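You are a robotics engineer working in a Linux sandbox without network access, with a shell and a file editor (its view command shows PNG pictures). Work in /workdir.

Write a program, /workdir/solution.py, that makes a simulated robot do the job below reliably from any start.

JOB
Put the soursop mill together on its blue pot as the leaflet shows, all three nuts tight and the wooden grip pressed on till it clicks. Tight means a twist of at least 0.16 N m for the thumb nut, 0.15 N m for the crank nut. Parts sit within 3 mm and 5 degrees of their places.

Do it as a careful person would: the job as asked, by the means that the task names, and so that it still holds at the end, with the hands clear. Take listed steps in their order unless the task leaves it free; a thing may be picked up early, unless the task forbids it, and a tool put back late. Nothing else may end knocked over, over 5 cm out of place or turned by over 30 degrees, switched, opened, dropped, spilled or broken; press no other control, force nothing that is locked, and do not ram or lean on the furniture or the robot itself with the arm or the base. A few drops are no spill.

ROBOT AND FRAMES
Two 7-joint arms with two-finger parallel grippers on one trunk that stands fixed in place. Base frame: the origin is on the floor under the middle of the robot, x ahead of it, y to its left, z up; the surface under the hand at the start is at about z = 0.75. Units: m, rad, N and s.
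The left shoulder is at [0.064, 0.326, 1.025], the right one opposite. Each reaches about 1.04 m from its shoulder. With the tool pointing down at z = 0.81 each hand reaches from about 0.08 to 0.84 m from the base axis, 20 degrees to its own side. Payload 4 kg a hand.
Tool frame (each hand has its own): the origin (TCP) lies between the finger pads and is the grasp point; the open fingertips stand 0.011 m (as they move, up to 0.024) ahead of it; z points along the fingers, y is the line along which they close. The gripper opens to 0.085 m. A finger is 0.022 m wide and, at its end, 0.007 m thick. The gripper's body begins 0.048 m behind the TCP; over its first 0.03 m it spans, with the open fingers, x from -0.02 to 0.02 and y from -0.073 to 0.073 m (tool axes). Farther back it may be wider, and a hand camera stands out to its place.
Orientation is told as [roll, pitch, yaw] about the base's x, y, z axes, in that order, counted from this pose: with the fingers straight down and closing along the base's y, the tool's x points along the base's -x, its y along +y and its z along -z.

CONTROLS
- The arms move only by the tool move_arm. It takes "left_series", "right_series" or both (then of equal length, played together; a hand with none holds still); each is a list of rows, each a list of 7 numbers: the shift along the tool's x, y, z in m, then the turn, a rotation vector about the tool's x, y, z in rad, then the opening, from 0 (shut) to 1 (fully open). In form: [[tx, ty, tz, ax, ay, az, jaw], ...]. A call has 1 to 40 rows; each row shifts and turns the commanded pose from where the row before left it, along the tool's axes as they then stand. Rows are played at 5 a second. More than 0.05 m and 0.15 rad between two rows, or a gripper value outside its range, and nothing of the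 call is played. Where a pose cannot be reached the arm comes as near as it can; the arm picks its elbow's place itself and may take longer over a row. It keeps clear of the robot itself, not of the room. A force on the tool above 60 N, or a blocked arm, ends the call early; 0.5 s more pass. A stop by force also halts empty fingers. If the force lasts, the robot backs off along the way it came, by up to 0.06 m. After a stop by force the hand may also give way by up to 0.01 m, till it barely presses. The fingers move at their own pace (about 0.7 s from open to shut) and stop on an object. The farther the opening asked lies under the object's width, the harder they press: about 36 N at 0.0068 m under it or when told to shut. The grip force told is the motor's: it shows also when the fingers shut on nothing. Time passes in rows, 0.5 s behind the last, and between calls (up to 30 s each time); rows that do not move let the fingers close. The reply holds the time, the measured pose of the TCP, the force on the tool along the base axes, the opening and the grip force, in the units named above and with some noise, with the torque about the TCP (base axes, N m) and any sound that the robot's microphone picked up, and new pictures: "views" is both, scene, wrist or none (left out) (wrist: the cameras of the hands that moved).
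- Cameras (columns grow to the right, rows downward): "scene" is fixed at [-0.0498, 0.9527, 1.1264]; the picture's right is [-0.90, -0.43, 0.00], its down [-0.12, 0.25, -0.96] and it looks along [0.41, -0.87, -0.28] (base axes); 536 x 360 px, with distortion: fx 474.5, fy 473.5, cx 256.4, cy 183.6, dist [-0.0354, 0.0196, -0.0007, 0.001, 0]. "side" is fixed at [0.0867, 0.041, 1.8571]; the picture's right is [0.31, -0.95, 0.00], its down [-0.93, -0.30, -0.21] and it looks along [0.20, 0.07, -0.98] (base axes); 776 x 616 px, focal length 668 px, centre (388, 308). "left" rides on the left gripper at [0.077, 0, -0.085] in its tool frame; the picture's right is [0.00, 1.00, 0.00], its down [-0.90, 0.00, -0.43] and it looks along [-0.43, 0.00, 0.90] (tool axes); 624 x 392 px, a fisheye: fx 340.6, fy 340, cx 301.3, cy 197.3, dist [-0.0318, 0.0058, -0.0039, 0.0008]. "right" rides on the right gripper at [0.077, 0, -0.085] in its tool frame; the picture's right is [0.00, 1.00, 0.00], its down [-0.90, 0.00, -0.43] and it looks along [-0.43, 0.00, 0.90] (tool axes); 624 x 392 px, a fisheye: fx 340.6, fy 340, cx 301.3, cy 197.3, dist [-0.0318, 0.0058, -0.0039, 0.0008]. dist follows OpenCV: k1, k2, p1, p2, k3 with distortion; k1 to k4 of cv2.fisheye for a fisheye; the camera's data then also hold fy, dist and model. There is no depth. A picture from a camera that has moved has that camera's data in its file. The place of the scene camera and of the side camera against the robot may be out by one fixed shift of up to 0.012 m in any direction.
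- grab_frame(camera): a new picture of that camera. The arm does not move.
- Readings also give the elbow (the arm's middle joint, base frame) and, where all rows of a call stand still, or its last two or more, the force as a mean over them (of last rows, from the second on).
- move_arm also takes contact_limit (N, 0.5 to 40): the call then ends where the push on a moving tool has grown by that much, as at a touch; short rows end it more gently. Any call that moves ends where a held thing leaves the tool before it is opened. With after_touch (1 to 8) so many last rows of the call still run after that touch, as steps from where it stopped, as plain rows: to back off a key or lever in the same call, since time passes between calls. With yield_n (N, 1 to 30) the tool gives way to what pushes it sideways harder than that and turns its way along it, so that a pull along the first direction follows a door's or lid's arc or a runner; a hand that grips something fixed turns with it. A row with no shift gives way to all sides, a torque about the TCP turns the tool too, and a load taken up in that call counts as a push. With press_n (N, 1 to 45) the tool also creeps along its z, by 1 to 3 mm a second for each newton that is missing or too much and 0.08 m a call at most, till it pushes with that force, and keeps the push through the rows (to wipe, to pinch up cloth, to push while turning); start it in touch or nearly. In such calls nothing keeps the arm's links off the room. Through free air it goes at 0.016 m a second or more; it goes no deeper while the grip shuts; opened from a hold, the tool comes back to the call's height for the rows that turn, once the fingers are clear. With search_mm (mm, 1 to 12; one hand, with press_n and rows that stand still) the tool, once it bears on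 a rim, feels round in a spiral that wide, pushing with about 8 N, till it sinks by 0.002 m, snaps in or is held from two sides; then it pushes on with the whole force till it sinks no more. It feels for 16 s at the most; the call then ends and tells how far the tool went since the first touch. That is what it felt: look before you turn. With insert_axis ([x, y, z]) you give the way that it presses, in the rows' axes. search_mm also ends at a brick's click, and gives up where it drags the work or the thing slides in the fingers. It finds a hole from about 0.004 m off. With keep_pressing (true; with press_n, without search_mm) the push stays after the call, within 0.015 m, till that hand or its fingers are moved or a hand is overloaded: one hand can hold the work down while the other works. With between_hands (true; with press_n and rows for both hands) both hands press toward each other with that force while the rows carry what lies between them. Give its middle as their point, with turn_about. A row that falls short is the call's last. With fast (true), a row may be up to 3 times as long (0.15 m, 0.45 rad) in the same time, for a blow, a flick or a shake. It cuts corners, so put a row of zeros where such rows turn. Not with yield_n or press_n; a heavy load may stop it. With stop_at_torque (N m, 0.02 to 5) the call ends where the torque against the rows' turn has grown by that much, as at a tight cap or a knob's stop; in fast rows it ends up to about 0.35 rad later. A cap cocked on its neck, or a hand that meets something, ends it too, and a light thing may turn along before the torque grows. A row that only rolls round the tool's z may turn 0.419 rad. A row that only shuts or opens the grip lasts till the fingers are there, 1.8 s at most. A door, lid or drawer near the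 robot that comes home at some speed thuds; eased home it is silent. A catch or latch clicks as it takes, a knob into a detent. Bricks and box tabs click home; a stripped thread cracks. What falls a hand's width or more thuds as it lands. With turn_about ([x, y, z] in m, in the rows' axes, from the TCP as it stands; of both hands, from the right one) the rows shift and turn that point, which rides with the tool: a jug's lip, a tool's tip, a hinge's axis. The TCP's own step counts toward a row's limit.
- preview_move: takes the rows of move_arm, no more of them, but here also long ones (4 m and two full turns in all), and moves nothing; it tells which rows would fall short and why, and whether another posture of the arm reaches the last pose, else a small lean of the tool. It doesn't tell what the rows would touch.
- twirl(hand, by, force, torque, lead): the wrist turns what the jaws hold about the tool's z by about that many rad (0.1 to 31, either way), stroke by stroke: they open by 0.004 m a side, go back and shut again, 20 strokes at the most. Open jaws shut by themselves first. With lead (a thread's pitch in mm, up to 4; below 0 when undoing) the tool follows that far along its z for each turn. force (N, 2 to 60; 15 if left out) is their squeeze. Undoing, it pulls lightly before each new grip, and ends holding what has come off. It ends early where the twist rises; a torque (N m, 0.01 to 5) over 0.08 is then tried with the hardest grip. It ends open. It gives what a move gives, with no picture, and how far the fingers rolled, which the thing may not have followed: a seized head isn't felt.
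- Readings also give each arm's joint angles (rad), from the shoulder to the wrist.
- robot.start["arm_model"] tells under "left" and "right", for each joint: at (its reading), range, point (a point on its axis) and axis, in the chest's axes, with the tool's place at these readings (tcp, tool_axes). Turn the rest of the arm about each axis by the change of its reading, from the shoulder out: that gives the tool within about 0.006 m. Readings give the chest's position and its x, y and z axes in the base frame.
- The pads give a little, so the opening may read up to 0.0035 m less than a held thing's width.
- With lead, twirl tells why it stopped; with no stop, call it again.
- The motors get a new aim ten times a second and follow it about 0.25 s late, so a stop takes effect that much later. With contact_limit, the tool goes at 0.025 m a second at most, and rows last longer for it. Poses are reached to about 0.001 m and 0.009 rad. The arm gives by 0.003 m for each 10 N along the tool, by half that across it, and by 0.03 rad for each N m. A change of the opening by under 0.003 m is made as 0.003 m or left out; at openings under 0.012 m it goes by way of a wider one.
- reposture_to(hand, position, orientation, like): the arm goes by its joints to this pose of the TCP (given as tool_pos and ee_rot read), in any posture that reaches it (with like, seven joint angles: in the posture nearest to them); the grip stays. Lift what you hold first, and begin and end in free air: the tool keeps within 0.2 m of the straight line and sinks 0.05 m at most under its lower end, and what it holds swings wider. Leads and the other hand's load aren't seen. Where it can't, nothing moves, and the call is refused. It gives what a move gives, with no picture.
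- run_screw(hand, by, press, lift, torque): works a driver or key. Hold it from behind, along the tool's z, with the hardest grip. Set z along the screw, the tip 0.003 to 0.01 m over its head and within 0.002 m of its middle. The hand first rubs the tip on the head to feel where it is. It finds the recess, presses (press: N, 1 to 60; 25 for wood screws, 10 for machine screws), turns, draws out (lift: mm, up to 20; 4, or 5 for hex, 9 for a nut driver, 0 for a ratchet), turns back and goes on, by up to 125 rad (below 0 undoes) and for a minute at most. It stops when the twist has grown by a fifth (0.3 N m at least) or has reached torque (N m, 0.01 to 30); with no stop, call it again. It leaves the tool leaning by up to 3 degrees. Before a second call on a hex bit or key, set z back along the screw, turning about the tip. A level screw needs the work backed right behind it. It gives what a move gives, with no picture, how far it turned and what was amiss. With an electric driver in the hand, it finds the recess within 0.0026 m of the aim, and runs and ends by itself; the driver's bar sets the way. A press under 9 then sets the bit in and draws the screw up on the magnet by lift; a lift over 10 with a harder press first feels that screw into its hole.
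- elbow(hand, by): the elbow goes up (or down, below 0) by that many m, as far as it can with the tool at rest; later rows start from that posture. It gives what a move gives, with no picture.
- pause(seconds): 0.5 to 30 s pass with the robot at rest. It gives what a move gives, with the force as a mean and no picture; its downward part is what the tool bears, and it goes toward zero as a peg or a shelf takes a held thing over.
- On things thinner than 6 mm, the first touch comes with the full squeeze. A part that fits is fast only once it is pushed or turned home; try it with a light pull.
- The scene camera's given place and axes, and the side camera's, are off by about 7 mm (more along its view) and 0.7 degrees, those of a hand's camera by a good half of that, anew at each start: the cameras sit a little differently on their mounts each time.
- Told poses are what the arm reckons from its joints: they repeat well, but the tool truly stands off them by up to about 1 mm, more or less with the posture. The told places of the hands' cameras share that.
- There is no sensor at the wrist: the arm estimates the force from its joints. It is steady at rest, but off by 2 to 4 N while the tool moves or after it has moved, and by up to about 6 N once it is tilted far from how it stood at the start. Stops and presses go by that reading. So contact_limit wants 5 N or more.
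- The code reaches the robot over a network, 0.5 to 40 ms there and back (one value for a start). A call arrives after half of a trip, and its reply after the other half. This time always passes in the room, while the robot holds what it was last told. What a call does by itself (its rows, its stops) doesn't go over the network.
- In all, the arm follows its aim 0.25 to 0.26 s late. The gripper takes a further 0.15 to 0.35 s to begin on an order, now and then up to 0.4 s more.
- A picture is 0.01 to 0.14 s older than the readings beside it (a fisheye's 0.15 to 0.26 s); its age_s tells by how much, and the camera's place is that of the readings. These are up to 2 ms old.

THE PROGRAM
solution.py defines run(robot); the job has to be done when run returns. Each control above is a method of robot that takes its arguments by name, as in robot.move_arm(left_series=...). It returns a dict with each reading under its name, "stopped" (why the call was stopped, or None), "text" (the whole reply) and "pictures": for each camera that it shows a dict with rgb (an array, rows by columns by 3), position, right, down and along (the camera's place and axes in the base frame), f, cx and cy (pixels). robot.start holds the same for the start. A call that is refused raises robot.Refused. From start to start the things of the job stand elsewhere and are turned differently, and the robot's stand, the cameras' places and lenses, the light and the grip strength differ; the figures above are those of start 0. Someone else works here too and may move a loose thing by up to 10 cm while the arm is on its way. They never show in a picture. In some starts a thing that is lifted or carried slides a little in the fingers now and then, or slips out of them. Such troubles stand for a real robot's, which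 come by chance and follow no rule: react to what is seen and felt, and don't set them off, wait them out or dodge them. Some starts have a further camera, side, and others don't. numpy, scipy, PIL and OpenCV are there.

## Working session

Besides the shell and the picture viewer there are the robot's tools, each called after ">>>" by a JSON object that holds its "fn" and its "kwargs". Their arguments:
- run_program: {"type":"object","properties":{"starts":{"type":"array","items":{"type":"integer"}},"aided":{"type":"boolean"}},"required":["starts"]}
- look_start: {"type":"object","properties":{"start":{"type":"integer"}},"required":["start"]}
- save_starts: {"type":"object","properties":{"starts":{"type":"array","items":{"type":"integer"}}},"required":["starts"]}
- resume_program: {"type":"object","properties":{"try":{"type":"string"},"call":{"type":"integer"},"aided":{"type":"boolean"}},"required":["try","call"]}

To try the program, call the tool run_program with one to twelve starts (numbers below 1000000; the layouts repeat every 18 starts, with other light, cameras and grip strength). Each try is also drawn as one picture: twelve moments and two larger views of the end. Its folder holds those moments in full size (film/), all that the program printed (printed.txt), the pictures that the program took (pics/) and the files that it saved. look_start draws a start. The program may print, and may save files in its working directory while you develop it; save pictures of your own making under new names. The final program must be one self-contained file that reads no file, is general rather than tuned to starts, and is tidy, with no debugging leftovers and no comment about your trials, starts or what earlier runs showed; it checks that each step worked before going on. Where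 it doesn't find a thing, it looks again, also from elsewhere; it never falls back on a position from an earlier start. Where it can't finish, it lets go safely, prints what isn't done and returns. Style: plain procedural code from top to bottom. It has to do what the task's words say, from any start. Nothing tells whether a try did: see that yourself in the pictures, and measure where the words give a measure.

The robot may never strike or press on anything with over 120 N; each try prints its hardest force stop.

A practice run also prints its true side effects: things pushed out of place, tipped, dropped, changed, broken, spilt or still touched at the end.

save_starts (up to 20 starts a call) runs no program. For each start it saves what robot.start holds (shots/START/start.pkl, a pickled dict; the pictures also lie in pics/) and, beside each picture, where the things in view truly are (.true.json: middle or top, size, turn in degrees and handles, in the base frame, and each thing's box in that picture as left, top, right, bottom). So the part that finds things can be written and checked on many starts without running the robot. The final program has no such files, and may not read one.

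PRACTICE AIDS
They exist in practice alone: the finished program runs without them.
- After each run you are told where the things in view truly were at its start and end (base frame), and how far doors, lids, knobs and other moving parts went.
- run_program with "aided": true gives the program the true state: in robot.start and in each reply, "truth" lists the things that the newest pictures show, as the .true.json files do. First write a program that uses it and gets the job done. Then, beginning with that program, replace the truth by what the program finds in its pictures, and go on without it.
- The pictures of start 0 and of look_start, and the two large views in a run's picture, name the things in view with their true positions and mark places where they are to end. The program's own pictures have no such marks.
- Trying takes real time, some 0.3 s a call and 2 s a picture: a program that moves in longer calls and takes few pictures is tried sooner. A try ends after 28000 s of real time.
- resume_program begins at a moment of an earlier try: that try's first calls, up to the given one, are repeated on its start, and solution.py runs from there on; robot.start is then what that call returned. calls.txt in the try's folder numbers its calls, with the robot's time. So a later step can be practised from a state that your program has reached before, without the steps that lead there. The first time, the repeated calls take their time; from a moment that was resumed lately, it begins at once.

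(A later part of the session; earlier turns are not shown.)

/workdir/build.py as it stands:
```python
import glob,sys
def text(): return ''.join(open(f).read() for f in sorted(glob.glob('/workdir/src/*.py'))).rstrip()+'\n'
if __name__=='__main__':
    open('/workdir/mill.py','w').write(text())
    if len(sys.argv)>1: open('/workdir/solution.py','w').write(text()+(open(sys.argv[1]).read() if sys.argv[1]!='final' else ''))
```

```bash
cd /workdir && wc -l src/*.py && cat src/j_steps.py
```

```text
   95 src/a_head.py
  100 src/b_shape.py
   68 src/c_parts.py
   77 src/d_vision.py
   62 src/e_fit.py
  373 src/f_arm.py
   90 src/g_look.py
  316 src/h_find.py
  236 src/i_grasp.py
  365 src/j_steps.py
 1782 total
# ---------------------------------------------------------------- the steps of the leaflet

SNUG, TIGHT = 0.1, 0.28
FASTENED = ("first thumb nut", "second thumb nut", "crank nut", "grip")
THREAD = 0.0055  # how far over its seat a nut comes to rest on the start of its thread


def handy_direction():
    """The way for the crank to point in which the left hand holds it best."""
    return azimuth(S.places["pot"][:3, 3] - shoulder("left")) + np.radians(110)


def seat_of(name):
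    """The pose at which the part is to sit, going by what is known of the mill."""
    _, parent, offset = SEATS[name]
    yaw = handy_direction() if name in ("hopper", "rotor") else azimuth(S.places[parent][:3, 0])
    return pose(apply(S.places[parent], np.array(offset) * MM), UP * (yaw - 0.09 * (name == "hopper")))


def hand_for(name):
    """The hand on whose side the part is laid out, unless its seat is too far for that one."""
    hand, seat = SEATS[name][0], seat_of(name)[:3, 3]
    own, others = (np.hypot(*(seat - shoulder(h))[:2]) for h in (hand, other(hand)))
    return other(hand) if "thumb nut" in name and own > max(others, 0.66) else hand


def ways_to_sit(name, seat):
    """(cost, pose)s: the seat, turned in each way that comes to the same. The crank is to point at the left hand."""
    count = 2 if name in ("hopper", "rotor", "bar", "crank") else 24
    ways = [spun(seat, angle) for angle in np.arange(count) * 2 * np.pi / count]
    return [(0.0, T) for T in ways if name != "crank" or T[:3, 0] @ heading(handy_direction()) > 0]


def rise_for(name, seat):
    """How high over its seat the part is clear of the mill."""
    points = obstacles(name)
    beneath = np.linalg.norm(points[:, :2] - seat[:2, 3], axis=1) < max(PARTS[name].radius + 0.02, 0.085 * (seat[2, 3] < 0.86))
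    return points[beneath, 2].max() - seat[2, 3] + 0.02


def screens(*left_out):
    return [(PARTS[name], S.places[name]) for name in S.mounted if name not in left_out]


def move_mill(change):
    for name in ["pot"] + S.mounted:
        S.places[name] = change @ S.places[name]


def follow_mill(views):
    """Measure where the mill stands now; returns whether the views show it near its known place."""
    base, sight = ("hopper", "hopper") if S.mounted else ("pot", "rim")
    T = fit(sight, S.places[base], views, [0.005, 0.005, 0.0002, 0.001, 0.001, 0.01], (12, 10, 8, 6, 5, 4, 3, 2, 1.5, 1),
            screens(base))
    if match(sight, T, views, screens(base)) < 0.22:
        return False
    move_mill(T @ inv(S.places[base]))
    if S.mounted:
        base, sight = ("bar", "bar") if "bar" in S.mounted else ("hopper", "ears")
        T = fit(sight, best_spin(sight, S.places[base], views, screens(base)), views, [0.0002] * 5 + [0.03], screens=screens(base))
        change = turned(np.eye(4), UP * turn_of(T @ inv(S.places[base]))[2], S.places["hopper"][:3, 3])
        move_mill(change)
    return True


def find_mill(hand):
    """Look for the mill from high above, after it has been moved."""
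    base = "hopper" if S.mounted else "pot"
    old = S.places[base]
    views = look_at(hand, old[:3, 3], [(yaw, 0.3) for yaw in (2.2, np.pi, 4.1)], 0.36)
    if not views:
        raise Trouble("the mill cannot be seen")
    starts = [T for x in (-0.08, 0, 0.08) for y in (-0.08, 0, 0.08)
              for T in best_shifted(PARTS[base], [shifted(spun(old, a), [x, y, 0]) for a in np.radians(range(-40, 41, 8))],
                                    views, 0.006, 0.042, [0], 1)]
    T = max((fit(base, T, views, [0.01, 0.01, 1e-4, 1e-4, 1e-4, 0.1], (6, 4, 3, 2, 1.5, 1)) for T in starts),
            key=lambda T: match(base, T, views))
    if match(base, T, views) < 0.2:
        raise Trouble("the mill was not found")
    move_mill(T @ inv(old))


def view_seat(hand, name):
    """Views from three sides of where the part is to sit."""
    for again in range(3):
        point = seat_of(name)[:3, 3]
        views = circle(hand, np.r_[point[:2], max(point[2], 0.845)], 0.2 if point[2] < 0.87 else 0.16)
        if len(views) > 1 and follow_mill(views) and np.linalg.norm(seat_of(name)[:3, 3] - point) < 0.015:
            return views
        find_mill(hand)
    raise Trouble(f"the seat of the {name} was not made out")


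def measure_seat(name, views):
    """Fit the very thing that the part is to go onto; returns the seat."""
    if name == "rotor":
        S.places["sieve"] = fit("sieve", S.places["sieve"], views, [0.002, 0.002, 0.0003, 0.002, 0.002, 0.001],
                                screens=screens("sieve"))
    if name == "crank":
        S.places["rotor"] = fit("rotor", best_spin("rotor", S.places["rotor"], views, screens("rotor"), 88), views,
                                [0.001, 0.001, 0.0003, 0.01, 0.01, 0.05], screens=screens("rotor"))
    if name in ("spring", "bush", "bar", "crank"):
        S.places["rotor"] = fit("shaft", S.places["rotor"], views, [0.001, 0.001, 0.0003, 0.02, 0.02, 0.01],
                                (6, 4, 3, 2, 1.5, 1, 1), screens("rotor"), about=UP * 0.015)
    if name == "bar":
        S.places["hopper"] = fit("ears", S.places["hopper"], views, [0.001, 0.001, 0.0003, 0.001, 0.001, 0.02], screens=screens())
    if name in ("crank nut", "grip"):
        S.places["crank"] = fit("crank", best_spin("crank", S.places["crank"], views, screens("crank"), 40), views,
                                [0.001, 0.001, 0.001, 0.02, 0.05, 0.05], (6, 4, 3, 2, 1.5, 1, 1), screens("crank"), about=(0, 0, 0))
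    if "thumb nut" in name:
        return fit("stud", seat_of(name), views, [0.0015, 0.0015, 0.0002, 0.001, 0.001, 0.001], (8, 6, 4, 3, 2, 1.5, 1, 1))
    return seat_of(name)


def seen_on_seat(name, seat, views):
    """(match, pose) of the part on its seat or, if it has to be driven home, a little over that."""
    slack, hiding = [0.002, 0.002, 0.002, 0.04, 0.08 if name == "crank" else 0.04, 0.03], screens(name)
    starts = [shifted(seat, UP * up) for up in ((0, 0.005, 0.01) if name in FASTENED else (0,))]
    if name in ("hopper", "rotor", "crank", "crank nut"):
        starts = [best_spin(name, T, views, hiding, {"crank": 180, "crank nut": 30}.get(name, 90)) for T in starts]
    found = [fit(name, T, views, slack, (8, 6, 4, 3, 2, 1.5, 1, 1), hiding, about=(0, 0, 0)) for T in starts]
    return max(((match(name, T, views, hiding), T) for T in found), key=lambda x: x[0])


def thread_on(hand, start, goal, allowed_short, lever=None):
    """Lower the held part from start to the goal. Where it catches, lift it a little and try beside that spot."""
    glide(hand, carrying(hand, start), 0.02)
    short = lower(hand, goal, 0.002 if gap(start, goal) > 0.04 else 0.0012)
    for count in range(1, 16):
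        if short < allowed_short:
            return
        aside = heading(2.4 * count) * (0.5 + 0.12 * count) * MM
        twist = UP * (count % 3 - 1) * (count > 3) * 0.0008 / lever if lever else UP * 0
        share = min((short + 0.004) / (start[2, 3] - goal[2, 3]), 1.0)
        over, under = (turned(shifted(T, aside), twist, T[:3, 3])
                       for T in (shifted(goal, share * (start[:3, 3] - goal[:3, 3])), goal))
        move(hand, shifted(S.aim[hand], UP * 0.004))
        glide(hand, carrying(hand, over))
        short = lower(hand, under)
    if short >= allowed_short:
        raise Trouble(f"the {S.held[hand].name} does not go down onto its seat")


def bring(hand, name, seat):
    """Fetch the part and lower it as far as it goes by its own weight."""
    S.mounted = [part for part in S.mounted if part != name]
    rise, ways = rise_for(name, seat), ways_to_sit(name, seat)
    fetch(hand, name, ways, rise)
    load = S.held[hand]
    goal = best_goal(hand, name, load.pose, load.width, ways, rise - 0.002)
    if goal is None:
        raise Trouble(f"the {name} cannot be brought over its seat")
    go(hand, carrying(hand, shifted(goal, UP * rise)))
    view = look(hand)
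    if not inspect(hand, view):
        raise Trouble(f"the {name} has slid in the fingers")
    base, sight = ("hopper", "hopper") if S.mounted else ("pot", "rim")
    if match(sight, S.places[base], [without(view, [(name, view.tool @ load.pose)])], screens(base), 2.5) < 0.2:
        raise Trouble("the mill has been moved")
    start = shifted(goal, UP * {"hopper": 0.03, "sieve": 0.02, "rotor": 0.017, "grip": 0.022}.get(name, 0.014))
    if name in ("spring", "bush", "bar", "crank"):
        start = pose(apply(S.places["rotor"], UP * 0.105), goal[:3, :3])
    if name == "bar":
        midway = pose(apply(S.places["rotor"], UP * 0.077), goal[:3, :3])
        thread_on(hand, start, midway, 0.001)
        start = shifted(goal, UP * 0.0195)
    allowed_short = {"hopper": 0.004, "spring": 0.008, "bush": 0.008, "grip": 0.0175}.get(name, 0.003 + THREAD * ("nut" in name))
    thread_on(hand, start, goal, allowed_short, {"bar": STUD, "crank": 0.01}.get(name))
    S.places[name] = tool(hand) @ load.pose if name in FASTENED else goal
    S.mounted.append(name)


def straddle(hand, tips, width, yaws=np.pi + np.radians([0, 45, -45, 90, -90])):
    """Set the open fingers upright round a thing of this width, with their tips down to a point."""
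    prepare(hand, width + 0.014)
    for yaw in yaws:
        goal = down_at(tips + UP * reach_of_tips(width), yaw)
        high = posture(hand, shifted(goal, UP * 0.04))
        if high and follow(hand, high[1], goal) is not None:
            go(hand, shifted(goal, UP * 0.04))
            if move(hand, goal, 0.004, contact_limit=8) and gap(tool(hand), goal) > 0.002:
                raise Trouble(f"the {hand} fingers met something on the mill")
            return
    raise Trouble(f"the {hand} hand cannot reach over the mill")


def turn_crank(angle, width, height):
    """Lead the crank round by its pin or its grip, which has this width at this height."""
    crank = S.places["crank"]
    park("right")
    straddle("left", apply(crank, [PIN, 0, height]), width, azimuth(crank[:3, 0]) + np.array([np.pi, 0]))
    set_opening("left", 0)
    start = S.aim["left"]
    play("left", [turned(start, UP * a, crank[:3, 3]) for a in np.linspace(0, angle, 4 + int(abs(angle) / 0.06))[1:]])
    for name in {"rotor", "crank", "crank nut", "grip"} & set(S.mounted):
        S.places[name] = turned(S.places[name], UP * angle, crank[:3, 3])
    let_go("left")


def hold_crank(hand):
    """Set the fingers loosely round the crank's free end, so that the rotor cannot turn."""
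    prepare(hand, 0.045)
    crank, points, options = levelled(S.places["crank"]), obstacles("crank"), []
    for lean in np.radians([65, 55]):
        for spin in np.radians([0, 10, -10, 20, -20]):
            T = (crank @ pose([0.05, 0, 0.005], UP * (np.pi + spin)) @ DOWN @ pose(turn=(0, -lean, 0))
                 @ pose(-UP * reach_of_tips(0.024)))
            before = clearance(T, 0.045, points) > 0.002 and posture(hand, backed(T, 0.07))
            if before and way_is_clear(hand, [backed(T, 0.07)]) and follow(hand, before[1], T) is not None:
                options.append((before[0] + 4 * abs(spin) - 3 * lean, T))
    if not options:
        raise Trouble("the crank cannot be held")
    T = min(options, key=lambda option: option[0])[1]
    go(hand, backed(T, 0.07))
    glide(hand, backed(T, 0.025))
    if move(hand, T, 0.004, contact_limit=8) and gap(tool(hand), T) > 0.003:
        raise Trouble("the fingers met something at the crank")
    set_opening(hand, 0.024)


def screw_down(hand, name, seat):
    """Run the nut between the fingers down its thread and tighten it."""
    height = tool(hand)[2, 3]
    lowest, snug = height - (S.places[name][2, 3] - seat[2, 3]) - 0.0005, False
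    for _ in range(9):
        stroke = dict(by=1.0, force=40, torque=TIGHT) if snug else dict(by=15, torque=SNUG)
        reply = note(S.robot.twirl(hand=hand, lead=1.0, **stroke))
        lose_aim(hand)
        S.opening[hand], stopped = width_of(hand), reply["stopped"] or ""
        if "nothing" in stopped:
            S.mounted.remove(name)
            del S.places[name]
            raise Trouble(f"the {name} fell off its thread")
        height = max(height - reply["fingers rolled"] / (2 * np.pi) * MM, lowest)
        glide(hand, down_at([*tool(hand)[:2, 3], height], azimuth(-tool(hand)[:3, 0])))
        if snug and "torque asked for" in stopped:
            return S.fast.append(name)
        snug = snug or bool(stopped)
    raise Trouble(f"the {name} does not come tight")


def tighten(hand, name, seat):
    """Tighten a nut that is held on its thread, or stands on it."""
    load, width = S.held[hand], GRASPS[name][0].width
    if load and (np.linalg.norm(load.pose[:2, 3]) > 0.0015 or tilt(load.pose) < np.pi - 0.04):
        let_go(hand)
    if not S.held[hand]:
        straddle(hand, apply(S.places[name], UP * 0.005), width)
    S.held[hand] = None
    if name == "crank nut":
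        hold_crank(other(hand))
    screw_down(hand, name, seat)
    if name == "crank nut":
        let_go(other(hand), 0.016)
    let_go(hand)


def press_grip(hand, seat):
    """Press the grip onto its pin, harder and harder until it clicks: in the fingers if it is held, else with their tips."""
    if S.held[hand]:
        goal, limits = carrying(hand, shifted(seat, -UP * 0.012)), (15, 25)
    else:
        park(hand)
        hand, limits = other(hand), (20, 30, 40)
        straddle(hand, apply(S.places["grip"], UP * 0.048), 0)
        set_opening(hand, 0)
        goal = shifted(S.aim[hand], -UP * (S.places["grip"][2, 3] - seat[2, 3] + 0.04))
    S.held[hand] = None
    for limit in limits:
        if not S.clicked:
            move(hand, goal, 0.002, contact_limit=limit)
    if S.clicked or limit == 40:
        S.fast.append("grip")
    let_go(hand)


def advance(name):
    """Look at the part's seat and do what is still lacking there; returns whether nothing was."""
    hand = hand_for(name)
    views = view_seat(hand, name)
    seat = measure_seat(name, views)
    score, T = seen_on_seat(name, seat, views)
    S.before = S.before or SimpleNamespace(score=score, views=views)
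    aside, above = np.linalg.norm(T[:2, 3] - seat[:2, 3]), T[2, 3] - seat[2, 3]
    there = score > max(0.25, S.before.score + 0.1) and aside < 0.003 and tilt(T) < np.radians(12 if name == "crank" else 7)
    if there:
        S.mounted += [name] * (name not in S.mounted)
        level = name in ("hopper", "sieve", "bar")
        S.places[name] = pose([*T[:2, 3], seat[2, 3]], UP * azimuth(T[:3, 0])) if level else T
        if -0.004 < above < 0.0025 and (name in S.fast or name not in FASTENED):
            return True
    S.clicked = False
    askew = wrap(handy_direction() - azimuth(S.places["crank"][:3, 0])) if name == "crank nut" else 0
    if abs(askew) > np.radians(20):
        turn_crank(np.clip(askew, -1.2, 1.2), 0.008, 0.018)
        return False
    if not (there and name in FASTENED):
        bring(hand, name, seat)
    if "nut" in name:
        tighten(hand, name, seat)
    elif name == "grip":
        press_grip(hand, seat)
    else:
        let_go(hand)
    return False


def line_up():
    """Look whether the crank lies along the bar, as in the leaflet, and turn it if not; returns whether it did."""
    S.places["grip"] = measure_seat("grip", view_seat("left", "grip"))
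    askew = wrap(azimuth(S.places["bar"][:3, 0]) - azimuth(S.places["crank"][:3, 0]), np.pi)
    if abs(askew) < np.radians(3):
        return True
    turn_crank(askew, GRASPS["grip"][0].width, 0.025)
    return False


def withdraw():
    """Bring both hands into free air, and set down what they still hold."""
    for hand in HANDS[::-1]:
        rest()
        lose_aim(hand)
        load = S.held[hand]
        if load:
            move(hand, shifted(S.aim[hand], UP * np.clip(0.94 - (tool(hand) @ load.pose)[2, 3], 0, 0.12)), 0.01)
            set_down(hand, free_places(load.name, [hand], levelled(tool(hand) @ load.pose)))
        elif not way_is_clear(hand, [tool(hand)]):
            set_opening(hand, width_of(hand) + 0.01)
            move(hand, backed(S.aim[hand], 0.06), 0.01)


def lay_down(hand):
    """Lower what the hand still holds onto whatever is beneath it, and let go."""
    move(hand, shifted(S.aim[hand], UP * (TABLE - tool(hand)[2, 3])), 0.004, contact_limit=6)
    let_go(hand)


def attempt(step, *arguments):
    """Do a step, after leaving behind what went wrong in the last; None if it goes wrong itself."""
    try:
        if S.troubled:
            withdraw()
        S.troubled = False
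        return step(*arguments)
    except Trouble as trouble:
        print(f"Trouble: {trouble}.")
        S.troubled = True


def run(robot):
    begin(robot)
    lacking = list(SEATS)
    if any(attempt(look_round) for _ in range(2)):
        for name in ("grip", "spring"):
            any(attempt(stand_up, name) for _ in range(4))
        while lacking and any(attempt(advance, lacking[0]) for _ in range(8)):
            lacking, S.before = lacking[1:], None
    if not lacking and not any(attempt(line_up) for _ in range(4)):
        lacking.append("crank along the bar")
    for hand in HANDS:
        attempt(park, hand)
        if S.held[hand]:
            S.troubled = False
            attempt(lay_down, hand)
    print(f"Not done: {', '.join(lacking)}." if lacking else "The mill is together.")
```

```bash
cd /workdir && cat tmp/x8.py && cat mk.sh && cat tmp/dev.py
```

```text
import itertools
START=int(os.getcwd().split('start')[-1]) if 'start' in os.getcwd() else 0
VARIANT={58:1,59:1,60:1,61:1,62:2,63:2,64:3,65:3,66:4,67:4}.get(START,1)
def state(tag,h):
    look(h); t={x['name']:x for x in D.truth}
    g=lambda n:t.get(n,{'yaw':np.nan,'tilt':np.nan,'centre':[0,0,0]})
    r,a,n,hp=g('red paddle rotor'),g('crank arm'),g('crank nut'),g('mill hopper')
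    D.off=wrap(a['yaw']-r['yaw'],90)
    x=(n['yaw']-r['yaw'])%360
    if tag=='start': D.x0=x; D.rolled=0
    turned_=D.x0-x; turned_+=360*np.round((np.degrees(D.rolled)-turned_)/360)
    log('STATE',tag,f"| N{turned_-2160:+.0f} off {D.off:.0f} hop {hp['yaw']:.0f} rotor {r['yaw']:.0f}/t{r['tilt']} crank {a['yaw']:.0f}/t{a['tilt']}/z{a['centre'][2]*1000:.0f} nut z{n['centre'][2]*1000:.0f} F",reading(other(h),'wrist_force').round(1))
def tw(hand,**k):
    reply=note(S.robot.twirl(hand=hand,lead=1.0,**k)); lose_aim(hand); S.opening[hand]=width_of(hand); D.rolled+=reply['fingers rolled']
    glide(hand,down_at([*tool(hand)[:2,3],D.height-min(D.rolled/(2*np.pi),6.2)*MM],azimuth(-tool(hand)[:3,0])))
    state(f"by{k['by']} tq{k['torque']} rolled {np.degrees(reply['fingers rolled']):.0f} {'STOP' if reply['stopped'] else ''}",hand); return reply['stopped']
def run_down(hand):
    D.height=tool(hand)[2,3]; state('start',hand)
    for by in (3,15,15): tw(hand,by=by,torque=0.1)
def probe(hand,tqs):
    for tq in tqs: tw(hand,by=6 if tq<=0.1 else 3,torque=tq,**({'force':40} if tq>0.1 else {}))
def paddle_pose(rotor,r,phi,lean,width,flip):
    a=np.radians(phi); z=0.0036+0.0218*((phi%180)+np.degrees(0.011/r))/108.7
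    P=rotor@pose([r*np.cos(a),r*np.sin(a),z],UP*a)@pose(turn=(0,np.radians(lean),0))@pose(turn=UP*flip*np.pi/2)@DOWN
    return P@pose([0,np.sign(P[:3,1]@(rotor[:3,:3]@heading(a)))*(width/2+0.0035),-reach_of_tips(width)])
def hold_paddle(hand):
    rotor=levelled(S.places['rotor']); prepare(hand,OPEN)
    sweep=np.vstack([apply(down_at(rotor[:3,3]+UP*(0.0967+reach_of_tips(0.0286)),y),hand_points(0.044,4).reshape(-1,3)) for y in np.radians(range(0,360,10))])
    pts=np.r_[obstacles('rotor'),apply(rotor,PARTS['shaft'].cloud)]; res=[]
    for r,phi,lean,flip in itertools.product((0.034,0.038),(40,50,60,70,220,230,240,250),(25,28,31),(1,-1)):
        T=paddle_pose(rotor,r,phi,lean,OPEN,flip)
        c=min(min(clearance(backed(T,b),OPEN,pts) for b in (0,0.02,0.04)),distance_to_hand(T,OPEN,sweep))
        p=c>0.002 and posture(hand,backed(T,0.08))
        if p and follow(hand,p[1],T) is not None: res.append((c-0.003*p[0],(r,phi,lean,flip),T))
    c,what,T=max(res,key=lambda x:x[0]); log('STATE paddle',round(c*1000,1),what)
    go(hand,backed(T,0.08)); glide(hand,shifted(backed(T,0.004),UP*0.003),0.015)
    move(hand,shifted(T,-UP*0.007),0.001,contact_limit=6); rest()
    log('STATE touch',((tool(hand)[:3,3]-T[:3,3])*1000).round(1),reading(hand,'wrist_force'))
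def leave_paddle(hand):
    move(hand,shifted(S.aim[hand],UP*0.004)); glide(hand,backed(S.aim[hand],0.08),0.015)
def regrip():
    set_opening('left',0.03); rest(1); set_opening('left',0); rest(); state('regripped','right')
def pitch(deg):
    c=levelled(S.places['crank']); move('left',turned(S.aim['left'],c[:3,1]*np.radians(deg),c[:3,3]),0.002); rest()
_tighten=tighten
def tighten(hand,name,seat):
    if name!='crank nut':
        if VARIANT==4 and 'first' in name: D.before=D.truth
        return _tighten(hand,name,seat)
    w=GRASPS[name][0].width; nut=apply(S.places[name],UP*0.005)
    load=S.held[hand]
    if VARIANT==1 or (load and (np.linalg.norm(load.pose[:2, 3]) > 0.0015 or tilt(load.pose) < np.pi - 0.04)): let_go(hand)
    if VARIANT==1:
        park('right'); hold_paddle('right'); straddle('left',nut,w); checkpoint('held')
        run_down('left'); checkpoint('near'); probe('left',(0.06,0.1,0.15,0.2,0.28,0.28)); checkpoint('tight')
        let_go('left'); park('left'); leave_paddle('right'); state('freed','right')
    else:
        if not S.held[hand]: straddle(hand,nut,w)
        S.held[hand]=None; hold_crank('left'); set_opening('left',0)
        pitch((6.5 if VARIANT==2 else 0.5)-np.degrees(tilt(S.places['crank'])))
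        run_down('right'); checkpoint('near'); probe('right',(0.1,0.2,0.28))
        set_opening('left',0.03); pitch(-5 if VARIANT==2 else 0); regrip(); probe('right',(0.15,0.28)); checkpoint('tight')
        let_go('right'); glide('right',shifted(S.aim['right'],UP*0.05)); hold_paddle('right'); state('paddle held','right')
        for i in range(4):
            if not abs(D.off)>1: break
            move('left',turned(S.aim['left'],-UP*np.radians(D.off),S.places['crank'][:3,3]),0.001); rest(); state('centred','right')
        let_go('left',0.016); state('left off','right'); straddle('left',nut-UP*0.006,w); D.height=tool('left')[2,3]+0.006
        probe('left',(0.1,0.2,0.28))
        let_go('left'); park('left'); leave_paddle('right'); state('freed','right')
    S.fast.append(name)
class Done(Exception): pass
if VARIANT==4:
    _adv=advance
    def advance(name):
        if name in ('spring','bush'): return True
        if name=='crank': raise Done()
        return _adv(name)
    def stand_up(name): return True
_run2=run
def run(robot):
    try: _run2(robot)
    except Done: pass
cd /workdir && cat tmp/dev.py "$@" > tmp/extra.py && python3 build.py tmp/extra.py && python3 -c "import solution"

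# ---- development harness
import pickle,os,sys,time,json,traceback,builtins
np.set_printoptions(precision=2,suppress=True,linewidth=200)
D=SimpleNamespace(calls=0,fits=[],log=None,t0=time.time(),quiet=0,truth={},last={},lastlook=0)
def log(*a):
    if D.log is None: D.log=open('log.txt','a')
    builtins.print(f'[{D.calls} {float(S.now.get("clock",0)) if hasattr(S,"now") else 0:.0f}s]',*a,file=D.log,flush=True)
def print(*a): builtins.print(*a); log('PRINT',*a)
NAMES={'enamel catch pot':'pot','mill hopper':'hopper','sieve disc':'sieve','red paddle rotor':'rotor','coil spring':'spring','brass bush':'bush','bridge bar':'bar','crank arm':'crank','crank nut':'crank nut','wooden crank grip':'grip','thumb nut':'thumb nut'}
class Proxy:
    def __init__(s,r): s.r=r; s.Refused=r.Refused; s.start=r.start
    def __getattr__(s,k):
        def f(**kw):
            try: rep=getattr(s.r,k)(**kw)
            except s.Refused as e: log('REFUSED',k,e); raise
            D.calls+=1; D.last=rep
            if rep.get('truth'): D.truth=rep['truth']
            t=rep.get('text','')
            extra=[l for l in t.split('\n') if l.strip() and not l.startswith(('clock','left_','right_','chest','picture','truth','left joints','right joints','stopped in row'))]
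            hand=kw.get('hand') or ('left' if 'left_series' in kw else 'right')
            with open('trace.txt','a') as h:
                if hand+'_tool_pos' in rep: h.write(f'{D.calls} {rep["clock"]} {k} {hand} {len(kw.get(hand+"_series",[]))} {np.array(rep[hand+"_tool_pos"])*1000} {np.degrees(rep[hand+"_ee_rot"])} F{np.array(rep[hand+"_wrist_force"])} T{np.array(rep[hand+"_torque"])} w{rep[hand+"_grip_width"]*1000:.1f} {kw.get("contact_limit","")} {(rep.get("stopped") or "")[:40]}\n')
            if k!='grab_frame' and (rep.get('stopped') or extra): log(k,{a:(round(b,2) if isinstance(b,float) else b) for a,b in kw.items() if 'series' not in a and a not in('views','like','position','orientation')},'|',(rep.get('stopped') or '')[:110],'|',' / '.join(extra)[:400])
            return rep
        return f
def show(T): return f'{(T[:3,3]*1000).round(1)} tilt {np.degrees(tilt(T)):.1f}@{np.degrees(azimuth(T[:3,2])):.0f} yaw {np.degrees(azimuth(T[:3,0])):.1f}'
def vs_truth(name,T):
    c=apply(T,PARTS[name].middle); L=[t for t in D.truth if NAMES.get(t['name'])==name.replace('first ','').replace('second ','')]
    if not L: return ''
    t=min(L,key=lambda t:np.linalg.norm(c-t['centre'])); return f'TRUE-ME {((t["centre"]-c)*1000).round(1)} tilt {t["tilt"]} yaw {t["yaw"]}'
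_look=look
def look(hand):
    v=_look(hand); v.id=(os.getcwd(),D.calls,hand); v.width=float(reading(hand,'grip_width')); D.lastlook=D.calls
    with open('views.pkl','ab') as f: pickle.dump(dict(id=v.id,width=v.width,reading=tool(hand),aim=S.aim[hand],held=S.held[hand],mount=S.mount[hand],places=dict(S.places),mounted=list(S.mounted),truth=D.last.get('truth'),**{k:getattr(v,k) for k in('tool','focal','centre','dist')},rgb=v.rgb.astype(np.uint8)),f)
    return v
def keep(name,T,views):
    with open('fits.pkl','ab') as f: pickle.dump((D.calls,name,T,[(v.id,v.pose) for v in views]),f)
_fit=fit
def fit(name,start,views,slack,*a,**k):
    T=_fit(name,start,views,slack,*a,**k)
    if not D.quiet:
        sc=k.get('screens',a[1] if len(a)>1 else ())
        log('  fit',name,[v.id[1] for v in views],show(T),'d',((T[:3,3]-start[:3,3])*1000).round(1),'m',np.array([match(name,T,[v],sc) for v in views]),vs_truth(name,T) if T[2,3]>0.5 else '')
        keep(name,T,views)
    return T
def wrap_fn(name,before=None,after=None,quiet=0):
    f=globals()[name]
    def g(*a,**k):
        if before: before(*a,**k)
        D.quiet+=quiet
        try: r=f(*a,**k)
        finally: D.quiet-=quiet
        if after: after(r,*a,**k)
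        return r
    globals()[name]=g
def _rec(r,name,views,point,reach):
    if not D.quiet: log('  recognise',name,[v.id[1] for v in views],f'{r[0]:.2f}',show(r[1]),vs_truth(name,r[1])); keep(name,r[1],views)
wrap_fn('recognise',after=_rec,quiet=1)
wrap_fn('find_fittings',quiet=1)
wrap_fn('find_mill',before=lambda *a:log('FIND MILL'),quiet=1)
wrap_fn('take_stock',after=lambda r,v,*a:log('stock',[x.id[1] for x in v],{n:(middle_of(n)*1000).round().astype(int).tolist()+[round(np.degrees(tilt(S.places[n])))] if n in S.places else None for n in SEATS if n not in S.mounted}),quiet=1)
wrap_fn('take',before=lambda h,n,g,o:log('take',h,n,f'lean {np.degrees(np.pi-tilt(g.pose)):.0f} tooltilt {np.degrees(np.pi-tilt(S.places[n]@g.pose)):.0f} cost {g.cost:.1f} room {(o-g.width)*1000:.0f}'),after=lambda r,h,n,g,o:log('  taken',f'pinch {S.held[h].width*1000:.1f} now {width_of(h)*1000:.1f} off plan',(S.held[h].pose[:3,3]-inv(g.pose)[:3,3])*1000))
wrap_fn('lower',after=lambda r,h,g,*a,**k:log('  lower',S.held[h].name,f'short {r*1000:.1f}',((tool(h)@S.held[h].pose)[:2,3]*1000).round(1),'F',reading(h,'wrist_force')))
wrap_fn('set_down',before=lambda h,p:log('set_down',h,S.held[h].name))
def _sos(r,n,seat,v):
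    log('onseat',n,f'score {r[0]:.2f} off',((r[1][:3,3]-seat[:3,3])*1000).round(1),f'tilt {np.degrees(tilt(r[1])):.1f} yaw {np.degrees(azimuth(r[1][:3,0])):.1f} seat',show(seat),vs_truth(n,r[1])); keep(n,r[1],v)
wrap_fn('seen_on_seat',after=_sos,quiet=1)
def _sih(r,n,start,v,*a):
    log('  inhand',n,v.id[1],f'score {r[1]:.2f} px {r[2]:.1f} d',((r[0][:3,3]-start[:3,3])*1000).round(1),np.degrees(turn_of(r[0]@inv(start))).round(1)); keep(n,v.tool@r[0],[v])
wrap_fn('seen_in_hand',after=_sih,quiet=1)
wrap_fn('hold_crank',before=lambda h:log('FENCE'))
wrap_fn('turn_crank',before=lambda a,*r:log(f'TURN{np.degrees(a):.1f}'))
wrap_fn('straddle',before=lambda *a:log('STRADDLE'))
wrap_fn('press_grip',after=lambda r,h,s:log('PRESSED',S.clicked))
wrap_fn('detour',after=lambda r,h,g:log('DETOUR',r))
def checkpoint(tag):
    import resource
    st={k:v for k,v in vars(S).items() if k!='robot'}
    if S.before: st['before']=SimpleNamespace(score=S.before.score,views=[SimpleNamespace(**{k:x for k,x in vars(v).items() if k not in('smooth','edges')}) for v in S.before.views])
    st['now']={k:v for k,v in S.now.items() if k!='pictures'}
    pickle.dump((D.calls,st),open(f'cp_{tag}.pkl','wb')); log('CHECKPOINT',tag,f'real {time.time()-D.t0:.0f} cpu {time.process_time():.0f} rss {resource.getrusage(0).ru_maxrss//1024}')
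wrap_fn('line_up',before=lambda:checkpoint(f'{D.calls}_line_up'))
wrap_fn('advance',before=lambda n:checkpoint(f'{D.calls}_{n.replace(" ","_")}'))
_run=run
def run(robot):
    try: _run(Proxy(robot))
    except Exception: log(traceback.format_exc()); raise
    finally: checkpoint('end')
def restore(robot,path):
    D.calls,st=pickle.load(open('/workdir/runs/'+path,'rb')); vars(S).update(st); S.robot=robot; S.samples={h:0 for h in HANDS}; D.t0=time.time()
    S.now.update({k:v for k,v in robot.start.items() if k.startswith(('left_','right_','clock'))})
    for v in (S.before.views if S.before else ()): v.smooth=cv2.GaussianBlur(v.rgb.astype(np.float32),(0,0),0.6); v.edges=edge_directions(v.smooth)
```

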